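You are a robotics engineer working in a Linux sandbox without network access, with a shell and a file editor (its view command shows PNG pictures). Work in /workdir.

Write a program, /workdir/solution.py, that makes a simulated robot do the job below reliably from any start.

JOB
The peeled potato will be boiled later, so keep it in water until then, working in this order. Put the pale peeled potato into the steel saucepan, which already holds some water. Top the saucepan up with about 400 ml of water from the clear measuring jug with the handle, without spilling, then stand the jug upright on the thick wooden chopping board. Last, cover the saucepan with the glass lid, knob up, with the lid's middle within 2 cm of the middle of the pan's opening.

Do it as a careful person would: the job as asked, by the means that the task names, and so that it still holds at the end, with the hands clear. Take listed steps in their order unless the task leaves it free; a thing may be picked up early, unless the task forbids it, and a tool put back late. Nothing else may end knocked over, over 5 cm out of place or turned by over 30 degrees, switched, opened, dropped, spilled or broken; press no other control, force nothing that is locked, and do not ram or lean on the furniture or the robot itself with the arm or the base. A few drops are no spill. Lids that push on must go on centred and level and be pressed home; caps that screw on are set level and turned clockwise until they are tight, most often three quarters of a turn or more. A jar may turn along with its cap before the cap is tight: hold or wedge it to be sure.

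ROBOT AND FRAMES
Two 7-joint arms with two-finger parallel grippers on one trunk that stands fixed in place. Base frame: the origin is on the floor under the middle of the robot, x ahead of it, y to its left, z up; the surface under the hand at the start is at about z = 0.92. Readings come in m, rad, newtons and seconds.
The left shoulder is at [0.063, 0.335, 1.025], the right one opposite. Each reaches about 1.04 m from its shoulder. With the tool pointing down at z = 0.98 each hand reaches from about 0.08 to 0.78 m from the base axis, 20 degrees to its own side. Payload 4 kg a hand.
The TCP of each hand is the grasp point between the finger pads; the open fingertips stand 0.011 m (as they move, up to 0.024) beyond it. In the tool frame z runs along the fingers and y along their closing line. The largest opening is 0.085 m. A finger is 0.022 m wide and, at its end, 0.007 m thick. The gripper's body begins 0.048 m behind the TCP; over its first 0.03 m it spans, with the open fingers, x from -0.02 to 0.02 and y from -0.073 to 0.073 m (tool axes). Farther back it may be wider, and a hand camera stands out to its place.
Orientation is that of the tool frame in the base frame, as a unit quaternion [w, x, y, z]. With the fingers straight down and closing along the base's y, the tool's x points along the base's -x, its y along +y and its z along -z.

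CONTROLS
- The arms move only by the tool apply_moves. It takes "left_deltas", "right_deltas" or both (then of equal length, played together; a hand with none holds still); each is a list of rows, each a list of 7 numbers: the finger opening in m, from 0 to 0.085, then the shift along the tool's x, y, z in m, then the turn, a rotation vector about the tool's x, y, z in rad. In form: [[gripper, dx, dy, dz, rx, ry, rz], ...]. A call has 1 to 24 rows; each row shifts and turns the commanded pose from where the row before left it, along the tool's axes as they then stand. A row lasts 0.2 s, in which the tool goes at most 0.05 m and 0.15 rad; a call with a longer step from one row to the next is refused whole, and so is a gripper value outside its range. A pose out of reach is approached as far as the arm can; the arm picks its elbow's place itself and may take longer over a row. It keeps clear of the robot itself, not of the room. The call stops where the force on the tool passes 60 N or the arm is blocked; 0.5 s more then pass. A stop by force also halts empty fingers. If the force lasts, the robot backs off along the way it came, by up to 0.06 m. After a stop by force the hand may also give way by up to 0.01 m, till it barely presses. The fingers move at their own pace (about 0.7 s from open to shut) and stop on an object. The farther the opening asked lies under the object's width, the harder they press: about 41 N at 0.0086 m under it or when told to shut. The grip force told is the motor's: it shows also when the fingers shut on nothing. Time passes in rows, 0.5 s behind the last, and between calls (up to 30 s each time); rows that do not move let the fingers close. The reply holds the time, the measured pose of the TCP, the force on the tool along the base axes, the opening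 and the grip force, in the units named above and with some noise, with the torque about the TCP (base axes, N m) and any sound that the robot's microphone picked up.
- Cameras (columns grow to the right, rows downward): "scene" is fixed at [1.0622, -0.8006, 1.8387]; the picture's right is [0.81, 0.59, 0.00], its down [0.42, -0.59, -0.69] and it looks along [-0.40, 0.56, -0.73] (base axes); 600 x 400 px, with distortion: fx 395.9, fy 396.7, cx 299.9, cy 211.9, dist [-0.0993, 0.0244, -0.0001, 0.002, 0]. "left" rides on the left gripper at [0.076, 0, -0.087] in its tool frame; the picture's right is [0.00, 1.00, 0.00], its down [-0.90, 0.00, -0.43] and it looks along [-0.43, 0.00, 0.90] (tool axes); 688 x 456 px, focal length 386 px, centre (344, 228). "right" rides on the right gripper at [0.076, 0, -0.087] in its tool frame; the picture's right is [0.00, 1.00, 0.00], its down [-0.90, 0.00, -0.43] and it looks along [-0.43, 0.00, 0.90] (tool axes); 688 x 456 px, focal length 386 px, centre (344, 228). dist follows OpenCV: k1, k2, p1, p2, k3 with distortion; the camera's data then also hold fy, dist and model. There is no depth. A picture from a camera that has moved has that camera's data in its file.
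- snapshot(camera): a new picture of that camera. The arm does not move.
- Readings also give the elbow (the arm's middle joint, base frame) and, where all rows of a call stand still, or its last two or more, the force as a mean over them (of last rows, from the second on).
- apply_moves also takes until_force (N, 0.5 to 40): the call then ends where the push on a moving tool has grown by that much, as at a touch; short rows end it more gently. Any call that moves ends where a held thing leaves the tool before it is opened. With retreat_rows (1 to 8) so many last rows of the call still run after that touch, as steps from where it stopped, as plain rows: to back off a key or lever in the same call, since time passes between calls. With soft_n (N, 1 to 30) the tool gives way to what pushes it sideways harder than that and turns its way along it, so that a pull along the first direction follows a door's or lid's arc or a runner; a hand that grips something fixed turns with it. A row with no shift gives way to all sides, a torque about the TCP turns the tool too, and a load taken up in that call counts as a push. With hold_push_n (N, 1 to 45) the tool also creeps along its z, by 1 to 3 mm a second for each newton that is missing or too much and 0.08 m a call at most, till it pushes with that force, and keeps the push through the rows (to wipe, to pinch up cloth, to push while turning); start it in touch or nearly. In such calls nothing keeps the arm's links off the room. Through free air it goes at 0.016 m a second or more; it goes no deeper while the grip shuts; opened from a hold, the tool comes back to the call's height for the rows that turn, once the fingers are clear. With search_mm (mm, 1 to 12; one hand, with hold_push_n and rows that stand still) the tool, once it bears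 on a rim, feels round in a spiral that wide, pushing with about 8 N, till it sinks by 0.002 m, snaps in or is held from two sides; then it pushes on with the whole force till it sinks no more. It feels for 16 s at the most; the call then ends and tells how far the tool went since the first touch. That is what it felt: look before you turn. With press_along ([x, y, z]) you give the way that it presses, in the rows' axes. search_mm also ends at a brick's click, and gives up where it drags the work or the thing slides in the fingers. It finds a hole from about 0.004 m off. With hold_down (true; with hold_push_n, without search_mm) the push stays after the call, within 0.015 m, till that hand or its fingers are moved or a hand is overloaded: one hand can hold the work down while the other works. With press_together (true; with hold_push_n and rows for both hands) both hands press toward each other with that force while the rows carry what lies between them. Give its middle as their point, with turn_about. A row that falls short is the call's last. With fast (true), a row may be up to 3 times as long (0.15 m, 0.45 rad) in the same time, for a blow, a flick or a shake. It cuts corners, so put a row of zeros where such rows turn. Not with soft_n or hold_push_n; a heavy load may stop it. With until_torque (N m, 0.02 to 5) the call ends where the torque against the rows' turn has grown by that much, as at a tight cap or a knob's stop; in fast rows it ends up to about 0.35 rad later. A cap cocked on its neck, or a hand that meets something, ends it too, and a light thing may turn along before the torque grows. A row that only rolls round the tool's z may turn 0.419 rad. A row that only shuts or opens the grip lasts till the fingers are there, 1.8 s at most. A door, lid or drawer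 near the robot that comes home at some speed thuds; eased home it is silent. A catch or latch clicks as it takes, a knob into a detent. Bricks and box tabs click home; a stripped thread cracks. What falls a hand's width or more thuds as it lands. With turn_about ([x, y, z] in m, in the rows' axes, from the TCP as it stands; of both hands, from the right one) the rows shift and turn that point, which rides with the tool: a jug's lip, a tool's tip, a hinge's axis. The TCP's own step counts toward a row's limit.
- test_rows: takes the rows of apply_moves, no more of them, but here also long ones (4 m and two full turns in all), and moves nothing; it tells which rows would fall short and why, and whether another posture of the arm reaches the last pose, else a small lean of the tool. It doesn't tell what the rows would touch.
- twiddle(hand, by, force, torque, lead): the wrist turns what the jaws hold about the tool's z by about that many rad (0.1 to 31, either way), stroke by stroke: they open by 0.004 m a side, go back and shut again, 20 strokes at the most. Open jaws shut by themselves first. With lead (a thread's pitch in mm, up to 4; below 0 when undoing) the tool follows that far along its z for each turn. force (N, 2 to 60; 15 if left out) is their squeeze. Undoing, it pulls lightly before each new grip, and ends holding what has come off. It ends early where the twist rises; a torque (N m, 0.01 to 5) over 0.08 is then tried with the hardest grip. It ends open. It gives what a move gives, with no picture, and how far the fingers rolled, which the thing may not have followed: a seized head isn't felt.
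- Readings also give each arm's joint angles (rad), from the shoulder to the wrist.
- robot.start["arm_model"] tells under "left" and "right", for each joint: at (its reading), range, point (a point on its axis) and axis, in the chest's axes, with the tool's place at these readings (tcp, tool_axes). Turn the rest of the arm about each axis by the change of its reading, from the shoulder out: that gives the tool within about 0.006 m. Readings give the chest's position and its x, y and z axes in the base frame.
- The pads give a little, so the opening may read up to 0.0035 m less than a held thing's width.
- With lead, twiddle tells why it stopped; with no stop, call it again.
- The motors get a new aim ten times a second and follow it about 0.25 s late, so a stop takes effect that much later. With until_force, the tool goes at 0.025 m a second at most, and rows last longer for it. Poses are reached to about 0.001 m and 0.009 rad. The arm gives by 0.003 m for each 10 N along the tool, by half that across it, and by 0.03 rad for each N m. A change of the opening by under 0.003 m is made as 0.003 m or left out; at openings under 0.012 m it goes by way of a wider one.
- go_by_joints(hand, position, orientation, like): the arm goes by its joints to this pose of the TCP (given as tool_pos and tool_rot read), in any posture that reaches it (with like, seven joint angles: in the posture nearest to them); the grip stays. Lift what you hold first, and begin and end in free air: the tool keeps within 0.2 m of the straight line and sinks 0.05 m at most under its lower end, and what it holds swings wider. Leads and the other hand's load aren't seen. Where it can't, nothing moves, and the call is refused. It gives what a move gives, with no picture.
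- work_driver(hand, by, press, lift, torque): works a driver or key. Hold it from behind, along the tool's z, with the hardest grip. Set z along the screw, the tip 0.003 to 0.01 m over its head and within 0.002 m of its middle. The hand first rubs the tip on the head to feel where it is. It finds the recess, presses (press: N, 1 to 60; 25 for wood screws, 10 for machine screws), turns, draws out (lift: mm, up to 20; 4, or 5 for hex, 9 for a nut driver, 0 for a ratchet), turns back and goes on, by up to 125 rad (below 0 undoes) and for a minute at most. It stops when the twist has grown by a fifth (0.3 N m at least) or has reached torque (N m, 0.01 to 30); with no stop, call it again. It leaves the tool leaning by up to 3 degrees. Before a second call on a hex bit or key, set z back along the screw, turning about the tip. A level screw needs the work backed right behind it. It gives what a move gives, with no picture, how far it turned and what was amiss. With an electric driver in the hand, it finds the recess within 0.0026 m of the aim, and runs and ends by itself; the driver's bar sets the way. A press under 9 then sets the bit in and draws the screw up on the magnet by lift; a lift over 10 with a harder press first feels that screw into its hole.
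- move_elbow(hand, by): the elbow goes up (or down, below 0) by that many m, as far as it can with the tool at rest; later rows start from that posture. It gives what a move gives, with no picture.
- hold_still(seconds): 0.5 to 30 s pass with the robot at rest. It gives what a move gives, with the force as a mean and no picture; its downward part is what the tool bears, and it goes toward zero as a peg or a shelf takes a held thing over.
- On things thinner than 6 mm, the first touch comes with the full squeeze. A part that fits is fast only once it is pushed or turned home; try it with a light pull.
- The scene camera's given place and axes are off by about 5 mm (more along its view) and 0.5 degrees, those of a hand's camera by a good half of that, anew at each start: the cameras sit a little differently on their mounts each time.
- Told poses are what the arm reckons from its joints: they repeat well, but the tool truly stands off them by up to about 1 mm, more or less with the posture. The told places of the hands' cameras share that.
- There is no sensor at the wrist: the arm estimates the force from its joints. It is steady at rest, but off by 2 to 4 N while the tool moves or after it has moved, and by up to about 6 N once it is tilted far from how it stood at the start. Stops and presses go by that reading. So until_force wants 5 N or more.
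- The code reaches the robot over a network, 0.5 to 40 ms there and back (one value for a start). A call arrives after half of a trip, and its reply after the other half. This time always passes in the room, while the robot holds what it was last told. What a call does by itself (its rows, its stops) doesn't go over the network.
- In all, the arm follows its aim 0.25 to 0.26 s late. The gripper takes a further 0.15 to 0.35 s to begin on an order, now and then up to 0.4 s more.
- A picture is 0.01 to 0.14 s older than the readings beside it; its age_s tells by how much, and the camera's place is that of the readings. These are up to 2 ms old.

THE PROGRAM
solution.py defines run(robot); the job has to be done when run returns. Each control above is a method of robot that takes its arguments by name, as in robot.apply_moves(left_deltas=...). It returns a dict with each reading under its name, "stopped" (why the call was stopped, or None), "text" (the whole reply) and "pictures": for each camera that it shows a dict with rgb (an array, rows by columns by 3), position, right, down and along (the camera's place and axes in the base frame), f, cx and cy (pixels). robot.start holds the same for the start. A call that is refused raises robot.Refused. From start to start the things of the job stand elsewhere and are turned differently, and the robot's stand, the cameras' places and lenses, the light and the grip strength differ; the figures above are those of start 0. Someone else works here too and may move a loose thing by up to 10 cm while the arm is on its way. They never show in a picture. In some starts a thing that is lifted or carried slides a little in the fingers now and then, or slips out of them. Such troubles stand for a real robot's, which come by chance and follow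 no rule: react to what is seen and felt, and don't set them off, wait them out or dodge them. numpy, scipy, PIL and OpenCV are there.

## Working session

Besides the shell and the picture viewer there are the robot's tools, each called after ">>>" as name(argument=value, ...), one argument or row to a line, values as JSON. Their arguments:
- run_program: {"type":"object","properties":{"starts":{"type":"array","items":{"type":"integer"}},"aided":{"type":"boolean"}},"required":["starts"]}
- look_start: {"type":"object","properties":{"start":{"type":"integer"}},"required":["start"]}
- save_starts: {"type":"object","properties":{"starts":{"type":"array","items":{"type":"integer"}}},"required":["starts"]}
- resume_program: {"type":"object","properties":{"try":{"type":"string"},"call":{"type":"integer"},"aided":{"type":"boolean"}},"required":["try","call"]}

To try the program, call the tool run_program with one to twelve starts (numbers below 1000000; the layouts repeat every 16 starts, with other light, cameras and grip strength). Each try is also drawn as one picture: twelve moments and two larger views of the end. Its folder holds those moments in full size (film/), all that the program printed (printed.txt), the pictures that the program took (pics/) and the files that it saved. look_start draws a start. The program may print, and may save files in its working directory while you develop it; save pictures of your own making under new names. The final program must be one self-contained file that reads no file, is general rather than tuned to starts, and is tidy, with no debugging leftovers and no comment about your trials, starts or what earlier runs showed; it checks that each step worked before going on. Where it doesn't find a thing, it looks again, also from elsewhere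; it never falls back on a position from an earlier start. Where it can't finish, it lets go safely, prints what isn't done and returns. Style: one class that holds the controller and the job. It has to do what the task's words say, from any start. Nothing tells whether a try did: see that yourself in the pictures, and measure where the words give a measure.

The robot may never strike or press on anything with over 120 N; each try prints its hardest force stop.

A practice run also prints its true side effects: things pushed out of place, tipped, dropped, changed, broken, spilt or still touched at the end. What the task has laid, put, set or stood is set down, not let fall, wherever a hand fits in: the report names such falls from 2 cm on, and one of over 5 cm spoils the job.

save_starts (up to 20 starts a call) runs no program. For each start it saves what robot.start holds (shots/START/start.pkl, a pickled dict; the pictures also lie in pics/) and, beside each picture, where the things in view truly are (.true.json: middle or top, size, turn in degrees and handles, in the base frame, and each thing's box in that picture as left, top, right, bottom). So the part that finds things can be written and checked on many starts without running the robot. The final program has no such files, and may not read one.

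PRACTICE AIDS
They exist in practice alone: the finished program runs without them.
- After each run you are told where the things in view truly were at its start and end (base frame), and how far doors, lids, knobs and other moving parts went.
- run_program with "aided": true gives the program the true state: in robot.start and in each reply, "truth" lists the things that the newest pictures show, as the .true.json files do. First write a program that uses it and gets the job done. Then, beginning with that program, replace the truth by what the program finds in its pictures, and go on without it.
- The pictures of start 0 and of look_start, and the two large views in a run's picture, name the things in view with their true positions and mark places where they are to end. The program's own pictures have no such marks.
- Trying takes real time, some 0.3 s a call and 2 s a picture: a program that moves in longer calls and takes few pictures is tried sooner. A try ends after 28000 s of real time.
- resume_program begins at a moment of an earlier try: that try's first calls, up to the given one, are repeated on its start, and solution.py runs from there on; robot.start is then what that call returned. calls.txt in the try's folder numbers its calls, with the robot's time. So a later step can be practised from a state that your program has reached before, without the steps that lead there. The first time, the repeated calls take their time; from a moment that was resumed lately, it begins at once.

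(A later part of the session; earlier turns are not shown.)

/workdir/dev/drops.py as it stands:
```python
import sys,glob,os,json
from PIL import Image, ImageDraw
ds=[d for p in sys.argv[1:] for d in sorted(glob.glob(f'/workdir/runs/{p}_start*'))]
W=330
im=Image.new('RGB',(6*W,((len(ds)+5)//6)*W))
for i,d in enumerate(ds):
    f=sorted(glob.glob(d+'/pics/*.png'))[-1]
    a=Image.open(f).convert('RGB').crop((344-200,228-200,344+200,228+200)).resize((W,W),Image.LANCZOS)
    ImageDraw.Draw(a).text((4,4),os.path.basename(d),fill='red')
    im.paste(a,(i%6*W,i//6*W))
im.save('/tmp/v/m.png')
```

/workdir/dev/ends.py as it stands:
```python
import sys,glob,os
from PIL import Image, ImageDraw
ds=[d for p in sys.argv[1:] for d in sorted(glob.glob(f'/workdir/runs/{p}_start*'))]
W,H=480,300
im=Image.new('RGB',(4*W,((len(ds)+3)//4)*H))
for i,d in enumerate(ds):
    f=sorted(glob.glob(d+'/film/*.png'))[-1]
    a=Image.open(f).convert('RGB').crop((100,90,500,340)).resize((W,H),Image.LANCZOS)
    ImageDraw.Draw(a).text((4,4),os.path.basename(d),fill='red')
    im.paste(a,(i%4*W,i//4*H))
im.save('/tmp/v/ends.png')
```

>>> run_program(
  starts=[865430,865431,865432,865433,865434,865435,865436,865437,865438,865439,865440,865441],
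)

```text
start 865430: the program ran to its end; ended at 210 s after 120 calls; force stops 0; side effects: none; picture: runs/034_start865430/film.png
truly, at the start (base frame, m): peeled potato middle [0.74, -0.031, 0.982], turned -71.0 degrees; saucepan middle [0.437, -0.07, 0.969], turned 180.0 degrees; measuring jug middle [0.42, -0.323, 0.992], turned -84.0 degrees; chopping board middle [0.859, -0.178, 0.94], turned -90.0 degrees; saucepan lid middle [0.454, 0.32, 0.949], turned 159.0 degrees
truly, at the end (base frame, m): saucepan middle [0.437, -0.07, 0.969], turned 180.0 degrees; measuring jug middle [0.71, -0.332, 1.032], turned -121.0 degrees; chopping board middle [0.859, -0.178, 0.94], turned -90.0 degrees; saucepan lid middle [0.519, -0.069, 1.036], turned 120.0 degrees
Done.

start 865431: the program ran to its end; ended at 212 s after 120 calls; force stops 0; side effects: none; picture: runs/034_start865431/film.png
truly, at the start (base frame, m): peeled potato middle [0.64, 0.069, 0.982], turned -71.0 degrees; saucepan middle [0.327, 0.091, 0.969], turned 122.0 degrees; measuring jug middle [0.362, -0.348, 0.992], turned -11.0 degrees; chopping board middle [0.759, -0.078, 0.94], turned -90.0 degrees; saucepan lid middle [0.327, 0.531, 0.949], turned 102.0 degrees
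truly, at the end (base frame, m): saucepan middle [0.327, 0.091, 0.969], turned 122.0 degrees; measuring jug middle [0.608, -0.242, 1.032], turned -142.0 degrees; chopping board middle [0.759, -0.078, 0.94], turned -90.0 degrees; saucepan lid middle [0.373, 0.021, 1.036], turned 20.0 degrees; potato middle [0.675, -0.416, 0.992], turned -134.0 degrees
Done.

start 865432: the program ran to its end; ended at 216 s after 121 calls; force stops 0; side effects: none; picture: runs/034_start865432/film.png
truly, at the start (base frame, m): peeled potato middle [0.69, 0.019, 0.982], turned -71.0 degrees; saucepan middle [0.35, 0.025, 0.969], turned 97.0 degrees; measuring jug middle [0.439, -0.432, 0.992], turned 140.0 degrees; chopping board middle [0.809, -0.128, 0.94], turned -90.0 degrees; saucepan lid middle [0.368, 0.499, 0.949], turned 160.0 degrees
truly, at the end (base frame, m): saucepan middle [0.35, 0.025, 0.969], turned 97.0 degrees; measuring jug middle [0.659, -0.282, 1.032], turned -123.0 degrees; chopping board middle [0.809, -0.128, 0.94], turned -90.0 degrees; saucepan lid middle [0.361, -0.056, 1.035], turned 78.0 degrees
Done.

start 865433: the program ran to its end; ended at 218 s after 119 calls; force stops 0; side effects: none; picture: runs/034_start865433/film.png
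truly, at the start (base frame, m): peeled potato middle [0.69, 0.019, 0.982], turned -71.0 degrees; saucepan middle [0.387, -0.02, 0.969], turned 180.0 degrees; measuring jug middle [0.431, -0.437, 0.992], turned -14.0 degrees; chopping board middle [0.809, -0.128, 0.94], turned -90.0 degrees; saucepan lid middle [0.36, 0.336, 0.949], turned 161.0 degrees
truly, at the end (base frame, m): saucepan middle [0.387, -0.02, 0.969], turned 180.0 degrees; measuring jug middle [0.659, -0.283, 1.032], turned -122.0 degrees; chopping board middle [0.809, -0.128, 0.94], turned -90.0 degrees; saucepan lid middle [0.471, -0.021, 1.035], turned 115.0 degrees
Done.

start 865434: the program ran to its end; ended at 248 s after 141 calls; force stops 0; side effects: none; picture: runs/034_start865434/film.png
truly, at the start (base frame, m): peeled potato middle [0.69, 0.019, 0.982], turned -71.0 degrees; saucepan middle [0.387, -0.02, 0.969], turned 180.0 degrees; measuring jug middle [0.398, -0.413, 0.992], turned -48.0 degrees; chopping board middle [0.809, -0.128, 0.94], turned -90.0 degrees; saucepan lid middle [0.38, 0.262, 0.949], turned 116.0 degrees
truly, at the end (base frame, m): saucepan middle [0.387, -0.02, 0.969], turned 180.0 degrees; measuring jug middle [0.655, -0.277, 1.032], turned -142.0 degrees; chopping board middle [0.809, -0.128, 0.94], turned -90.0 degrees; saucepan lid middle [0.471, -0.02, 1.035], turned 88.0 degrees
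Trouble (cover the saucepan): the lid slipped out of the fingers
Done.

start 865435: the program ran to its end; ended at 224 s after 134 calls; force stops 0; side effects: none; picture: runs/034_start865435/film.png
truly, at the start (base frame, m): peeled potato middle [0.64, 0.019, 0.982], turned -71.0 degrees; saucepan middle [0.337, -0.02, 0.969], turned 180.0 degrees; measuring jug middle [0.325, -0.266, 0.992], turned 124.0 degrees; chopping board middle [0.759, -0.128, 0.94], turned -90.0 degrees; saucepan lid middle [0.356, 0.22, 0.949], turned -75.0 degrees
truly, at the end (base frame, m): saucepan middle [0.337, -0.02, 0.969], turned 180.0 degrees; measuring jug middle [0.609, -0.291, 1.032], turned -141.0 degrees; chopping board middle [0.759, -0.128, 0.94], turned -90.0 degrees; saucepan lid middle [0.421, -0.02, 1.035], turned -88.0 degrees
Trouble (cover the saucepan): the lid is not seen where it was
Done.

start 865436: the program ran to its end; ended at 240 s after 140 calls; force stops 0; side effects: none; picture: runs/034_start865436/film.png
truly, at the start (base frame, m): peeled potato middle [0.64, 0.019, 0.982], turned -71.0 degrees; saucepan middle [0.337, -0.02, 0.969], turned 180.0 degrees; measuring jug middle [0.392, -0.393, 0.992], turned -93.0 degrees; chopping board middle [0.759, -0.128, 0.94], turned -90.0 degrees; saucepan lid middle [0.371, 0.362, 0.949], turned 92.0 degrees
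truly, at the end (base frame, m): saucepan middle [0.337, -0.02, 0.969], turned 180.0 degrees; measuring jug middle [0.613, -0.283, 1.032], turned -120.0 degrees; chopping board middle [0.759, -0.128, 0.94], turned -90.0 degrees; saucepan lid middle [0.42, -0.019, 1.036], turned 43.0 degrees
Trouble (cover the saucepan): the lid slipped out of the fingers
Done.

start 865437: the program ran to its end; ended at 221 s after 121 calls; force stops 0; side effects: none; picture: runs/034_start865437/film.png
truly, at the start (base frame, m): peeled potato middle [0.69, 0.019, 0.982], turned -71.0 degrees; saucepan middle [0.401, -0.137, 0.969], turned -96.0 degrees; measuring jug middle [0.322, -0.442, 0.992], turned 95.0 degrees; chopping board middle [0.809, -0.128, 0.94], turned -90.0 degrees; saucepan lid middle [0.369, 0.454, 0.949], turned -165.0 degrees
truly, at the end (base frame, m): saucepan middle [0.401, -0.137, 0.969], turned -96.0 degrees; measuring jug middle [0.658, -0.281, 1.032], turned -122.0 degrees; chopping board middle [0.809, -0.128, 0.94], turned -90.0 degrees; saucepan lid middle [0.411, -0.054, 1.036], turned 125.0 degrees
Done.

start 865438: the program ran to its end; ended at 208 s after 119 calls; force stops 0; side effects: none; picture: runs/034_start865438/film.png
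truly, at the start (base frame, m): peeled potato middle [0.74, 0.019, 0.982], turned -71.0 degrees; saucepan middle [0.437, -0.02, 0.969], turned 180.0 degrees; measuring jug middle [0.402, -0.206, 0.992], turned -168.0 degrees; chopping board middle [0.859, -0.128, 0.94], turned -90.0 degrees; saucepan lid middle [0.377, 0.472, 0.949], turned 95.0 degrees
truly, at the end (base frame, m): saucepan middle [0.437, -0.02, 0.969], turned 180.0 degrees; measuring jug middle [0.711, -0.284, 1.032], turned -122.0 degrees; chopping board middle [0.859, -0.128, 0.94], turned -90.0 degrees; saucepan lid middle [0.519, -0.02, 1.035], turned 34.0 degrees
Done.

start 865439: the program ran to its end; ended at 213 s after 120 calls; force stops 0; side effects: none; picture: runs/034_start865439/film.png
truly, at the start (base frame, m): peeled potato middle [0.69, 0.019, 0.982], turned -71.0 degrees; saucepan middle [0.387, -0.02, 0.969], turned 180.0 degrees; measuring jug middle [0.379, -0.24, 0.992], turned -82.0 degrees; chopping board middle [0.809, -0.128, 0.94], turned -90.0 degrees; saucepan lid middle [0.344, 0.329, 0.949], turned 1.0 degrees
truly, at the end (base frame, m): saucepan middle [0.387, -0.02, 0.969], turned 180.0 degrees; measuring jug middle [0.659, -0.283, 1.032], turned -122.0 degrees; chopping board middle [0.809, -0.128, 0.94], turned -90.0 degrees; saucepan lid middle [0.471, -0.02, 1.036], turned -38.0 degrees
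Done.

start 865440: the program ran to its end; ended at 216 s after 119 calls; force stops 0; side effects: none; picture: runs/034_start865440/film.png
truly, at the start (base frame, m): peeled potato middle [0.74, 0.019, 0.982], turned -71.0 degrees; saucepan middle [0.437, -0.02, 0.969], turned 180.0 degrees; measuring jug middle [0.429, -0.452, 0.992], turned -21.0 degrees; chopping board middle [0.859, -0.128, 0.94], turned -90.0 degrees; saucepan lid middle [0.405, 0.335, 0.949], turned 148.0 degrees
truly, at the end (base frame, m): saucepan middle [0.437, -0.02, 0.969], turned 180.0 degrees; measuring jug middle [0.706, -0.279, 1.032], turned -142.0 degrees; chopping board middle [0.859, -0.128, 0.94], turned -90.0 degrees; saucepan lid middle [0.521, -0.02, 1.035], turned 112.0 degrees
Done.

start 865441: the program ran to its end; ended at 261 s after 149 calls; force stops 0; side effects: none; picture: runs/034_start865441/film.png
truly, at the start (base frame, m): peeled potato middle [0.69, 0.069, 0.982], turned -71.0 degrees; saucepan middle [0.387, 0.03, 0.969], turned 180.0 degrees; measuring jug middle [0.413, -0.283, 0.992], turned -39.0 degrees; chopping board middle [0.809, -0.078, 0.94], turned -90.0 degrees; saucepan lid middle [0.343, 0.293, 0.949], turned -46.0 degrees
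truly, at the end (base frame, m): saucepan middle [0.387, 0.03, 0.969], turned 180.0 degrees; measuring jug middle [0.659, -0.23, 1.032], turned -122.0 degrees; chopping board middle [0.809, -0.078, 0.94], turned -90.0 degrees; saucepan lid middle [0.469, 0.031, 1.035], turned -78.0 degrees
Trouble (pour the water and stand the jug on the board): the jug has slid too far in the fingers
Done.
```

```bash
cd /workdir && python dev/amounts.py 033 034; python dev/ends.py 033 034; python dev/drops.py 033 034; python dev/lids.py 033 034; cmp solution.py runs/034_start865441/solution.py && echo same; grep -c "" solution.py; grep -nE "open\(|pickle|truth|imwrite|TODO" solution.py
```

```text
033_start412010  047:table 490  056:table 490  094:table 494  102:table 490  155:board 50  max tool tilt 70 mount [-4.1  1.7  4.6]
033_start412011  046:table 498  055:table 503  110:board 58  max tool tilt 70 mount [-0.9  0.   3.4]
033_start412012  046:table 485  055:table 490  109:board 35  max tool tilt 73 mount [ 1.5 -0.5 -1.4]
033_start412013  045:table 1110  049:table 549  055:table 1110  058:table 549  092:table 549  098:table 1110  100:table 545  133:table 545  138:table 1040  141:table 545  191:board 92  max tool tilt 67 mount [ 2.  -0.7 -3.5]
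033_start412014  048:table 503  057:table 503  110:board 62  max tool tilt 70 mount [0.1 1.5 2.3]
033_start412015  048:table 559  056:table 563  109:board 138  max tool tilt 68 mount [ 1.5  0.4 -0.3]
033_start412016  048:table 540  056:table 545  109:board 112  max tool tilt 67 mount [-2.9  3.6  1.5]
033_start412017  046:table 473  055:table 477  113:board 54  max tool tilt 72 mount [-0.7 -1.5 -0.4]
033_start412018  046:table 568  055:table 568  109:board 131  max tool tilt 64 mount [1.  0.8 4.5]
033_start412019  050:table 526  058:table 526  113:board 88  max tool tilt 67 mount [ 1.  -1.1 -0.1]
033_start412020  049:table 490  057:table 485  114:board 62  max tool tilt 71 mount [1.4 0.3 1. ]
033_start412021  048:table 507  054:table 1110  057:table 507  089:table 507  097:table 507  149:board 65  max tool tilt 69 mount [ 0.5 -0.1  7.3]
034_start865430  047:table 554  056:table 554  111:board 115  max tool tilt 66 mount [0.1 0.1 2.1]
034_start865431  046:table 545  054:table 545  108:board 88  max tool tilt 66 mount [ 1.9  0.7 -2. ]
034_start865432  045:table 1075  049:table 517  055:table 1095  058:table 517  112:board 69  max tool tilt 69 mount [-2.3 -2.5  1.2]
034_start865433  047:table 485  056:table 485  110:board 46  max tool tilt 71 mount [ 3.8 -1.8 -3.5]
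034_start865434  047:table 535  056:table 535  111:board 92  max tool tilt 67 mount [-1.2  0.7 -1.9]
034_start865435  046:table 494  055:table 494  110:board 65  max tool tilt 70 mount [-1.8 -0.6  0.3]
034_start865436  046:table 464  055:table 464  109:board 19  max tool tilt 76 mount [-0.2  2.2  0.4]
034_start865437  044:table 1070  048:table 521  054:table 1050  057:table 526  113:board 85  max tool tilt 68 mount [ 2.3  1.  -5.1]
034_start865438  044:table 1110  048:table 507  054:table 1110  057:table 507  110:board 65  max tool tilt 69 mount [ 1.4 -1.7  3.6]
034_start865439  048:table 490  057:table 490  110:board 46  max tool tilt 72 mount [-0.9  0.6  1.8]
034_start865440  047:table 521  056:table 521  110:board 88  max tool tilt 68 mount [ 1.3 -0.8 -1.2]
034_start865441  046:table 473  055:table 473  081:table 477  089:table 473  144:board 19  max tool tilt 73 mount [ 0.7  2.3 -6.3]
033_start412010 120:(0.380,0.260)z1.27 124:(0.380,0.260)z1.27 157:(0.379,0.260)z1.15 161:(0.380,0.261)z1.15 163:(0.379,0.261)z1.09 165:(0.380,0.261)z1.01 169:(0.380,0.261)z0.98
033_start412013 193:(0.368,0.454)z1.15 198:(0.368,0.454)z1.15 200:(0.368,0.454)z1.09 202:(0.369,0.454)z1.01 205:(0.368,0.454)z0.98
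033_start412015 112:(0.345,0.330)z1.15 116:(0.345,0.330)z1.15 118:(0.345,0.330)z1.09 121:(0.334,0.269)z1.01 126:(0.333,0.269)z1.15 129:(0.334,0.269)z1.15 133:(0.334,0.269)z1.15 135:(0.334,0.269)z1.08 137:(0.334,0.268)z1.01 141:(0.334,0.268)z0.98
033_start412018 112:(0.325,0.249)z1.15 116:(0.325,0.249)z1.15 118:(0.325,0.249)z1.09 121:(0.392,0.236)z1.01 126:(0.391,0.235)z1.15 129:(0.392,0.236)z1.15 133:(0.392,0.236)z1.15 135:(0.392,0.236)z1.09 137:(0.392,0.236)z1.01 141:(0.392,0.236)z0.98
033_start412019 115:(0.354,0.467)z1.15 120:(0.354,0.467)z1.15 122:(0.354,0.467)z1.09 124:(0.354,0.467)z1.01 128:(0.355,0.468)z0.98 137:(0.353,0.467)z1.15 141:(0.353,0.467)z1.15 143:(0.354,0.467)z1.09 146:(0.354,0.467)z1.01 149:(0.354,0.467)z0.98
033_start412021 113:(0.386,0.330)z1.27 116:(0.386,0.330)z1.27 151:(0.386,0.330)z1.15 155:(0.386,0.330)z1.15 157:(0.386,0.330)z1.09 160:(0.386,0.330)z1.01 163:(0.386,0.330)z0.98
034_start865434 113:(0.380,0.263)z1.15 118:(0.380,0.263)z1.15 120:(0.380,0.263)z1.09 122:(0.380,0.262)z1.01 126:(0.380,0.262)z0.98 137:(0.383,0.261)z1.15 142:(0.383,0.261)z1.15 144:(0.383,0.261)z1.09 146:(0.383,0.260)z1.01 149:(0.383,0.260)z0.98
034_start865435 112:(0.355,0.221)z1.15 117:(0.355,0.221)z1.15 119:(0.355,0.221)z1.09 121:(0.312,0.176)z1.01 127:(0.308,0.172)z1.15 129:(0.308,0.172)z1.15 134:(0.309,0.172)z1.15 136:(0.309,0.172)z1.09 138:(0.309,0.172)z1.01 142:(0.309,0.172)z0.98
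034_start865436 111:(0.370,0.362)z1.15 116:(0.371,0.362)z1.15 118:(0.370,0.363)z1.09 120:(0.371,0.362)z1.01 124:(0.371,0.362)z0.98 135:(0.374,0.321)z1.15 140:(0.374,0.322)z1.15 142:(0.375,0.322)z1.09 144:(0.374,0.322)z1.01 147:(0.375,0.322)z0.98
034_start865441 109:(0.342,0.292)z1.27 113:(0.342,0.292)z1.27 146:(0.342,0.292)z1.15 150:(0.341,0.292)z1.15 152:(0.342,0.292)z1.08 154:(0.342,0.292)z1.01 158:(0.342,0.292)z0.98
same
1030
762:            self.home[kind] = self.in_the_open(kind, 0.0)
763:        shift = origin(self.in_the_open(kind, -0.15)) - origin(self.known[kind])
844:    def in_the_open(self, kind, least_x):
```

View /tmp/v/m.png

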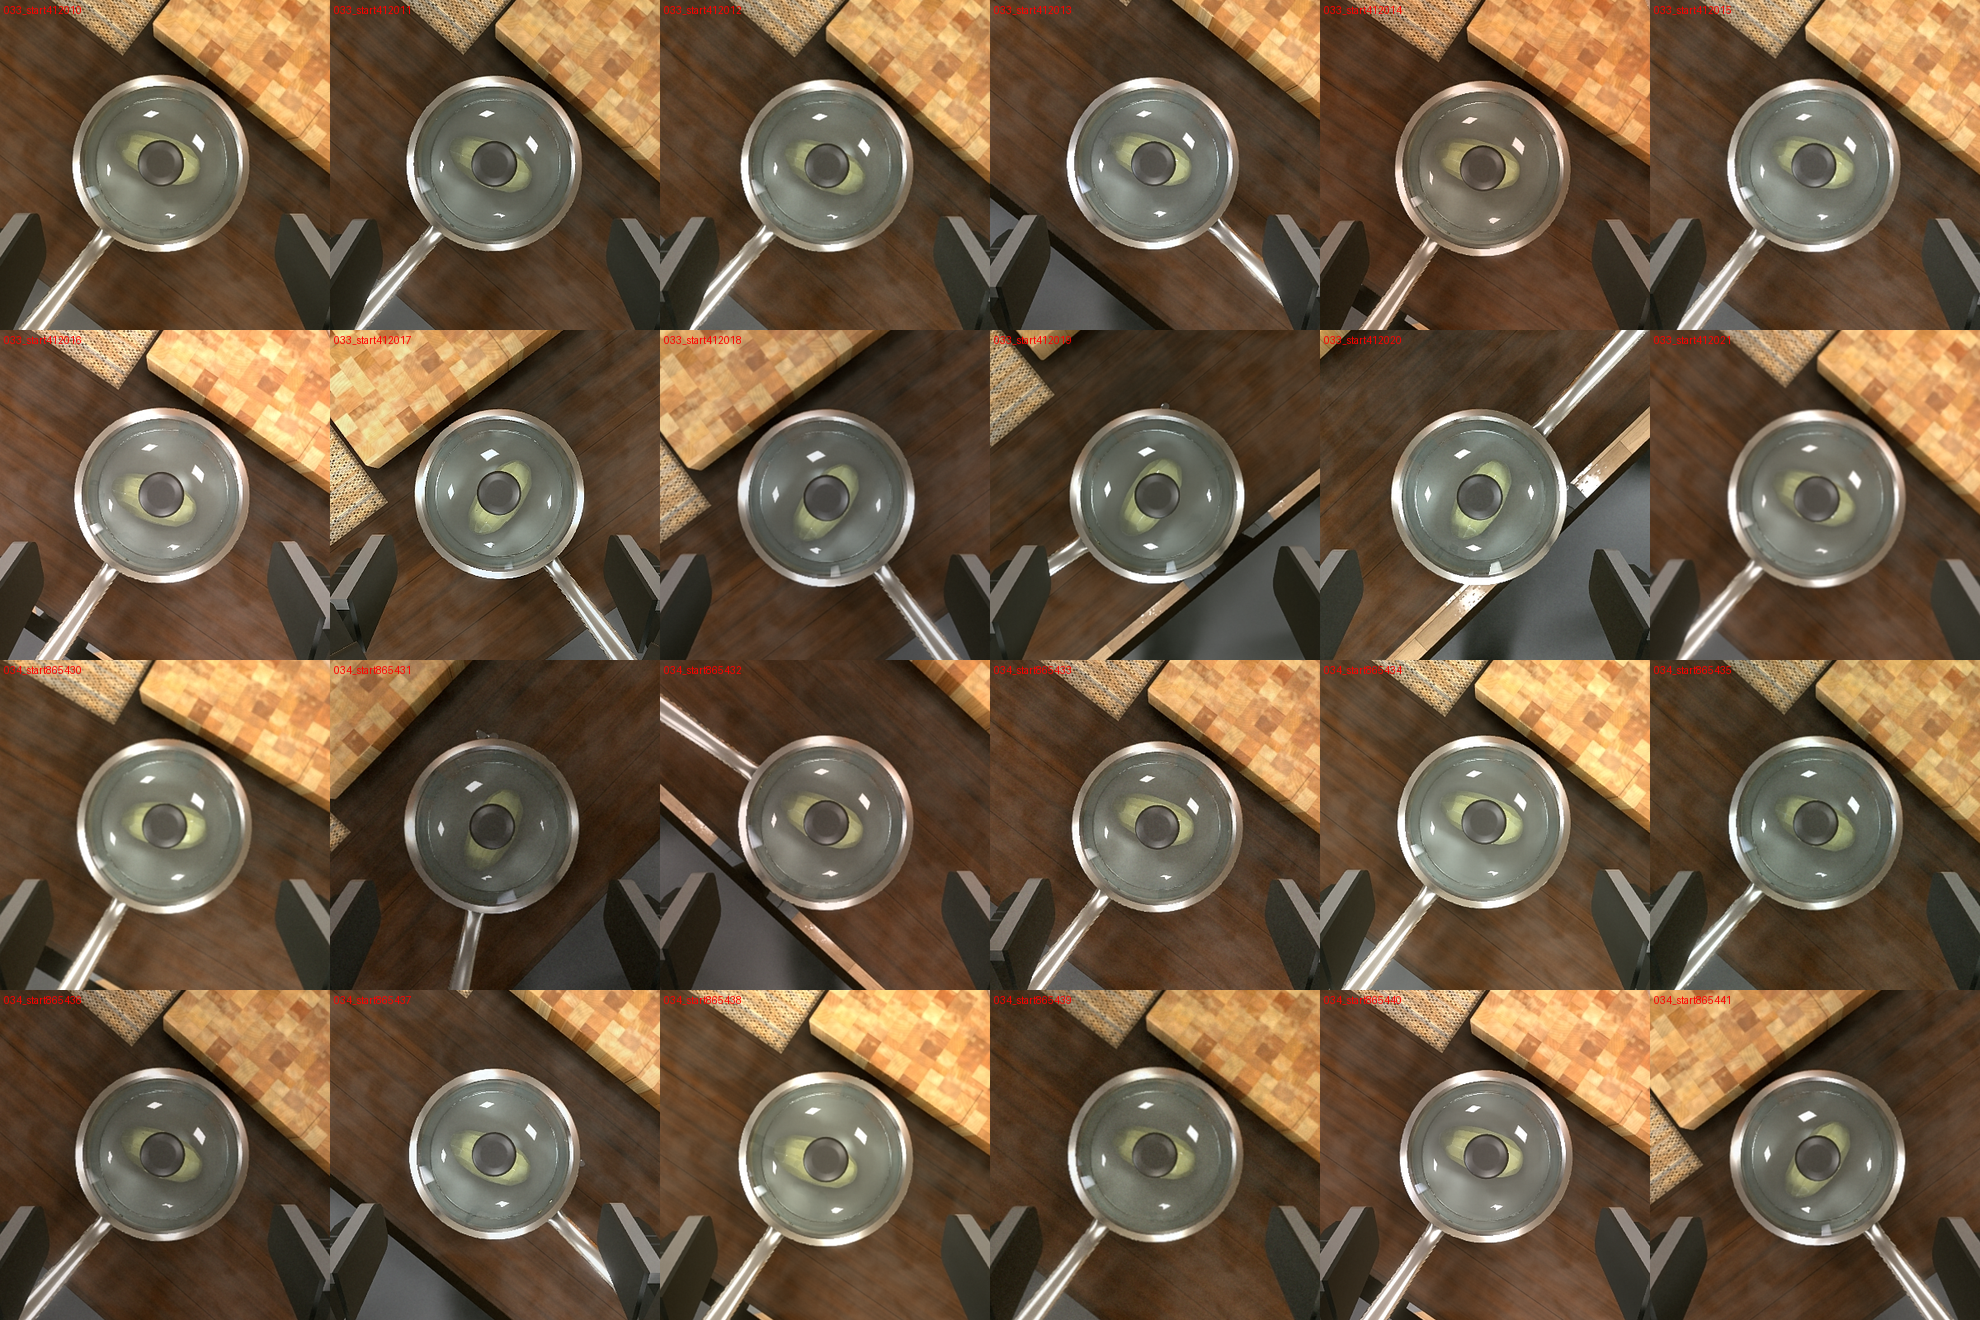

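View /tmp/v/ends.png

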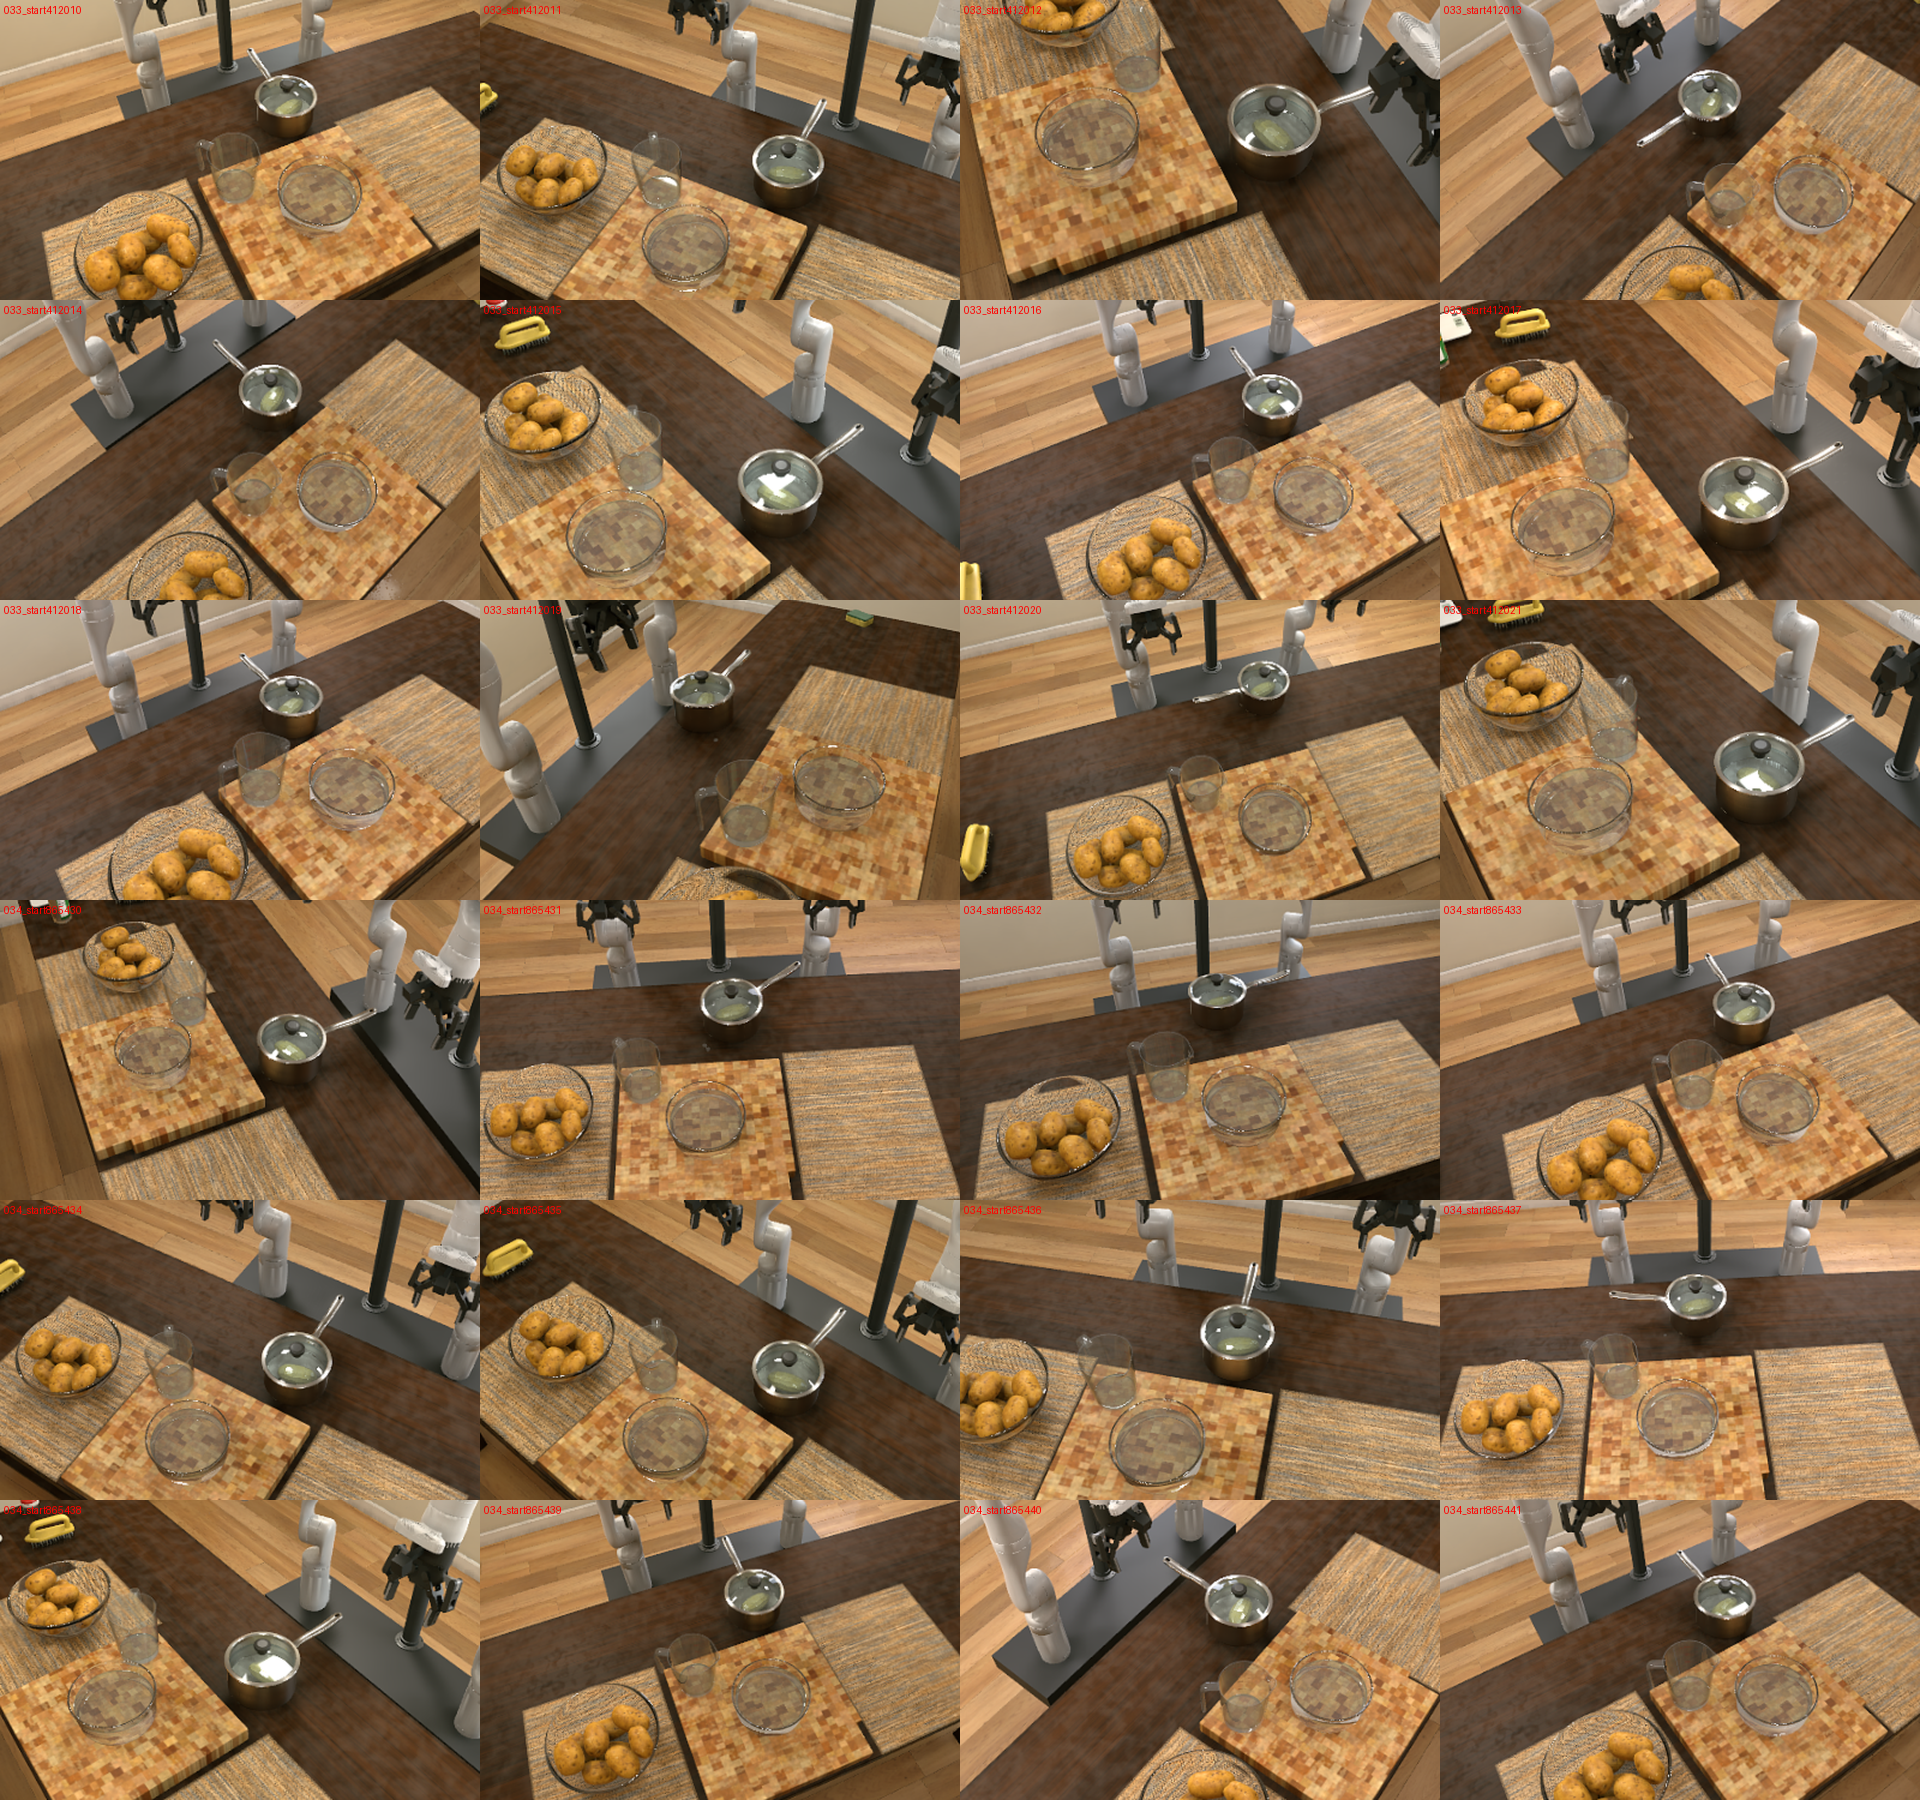

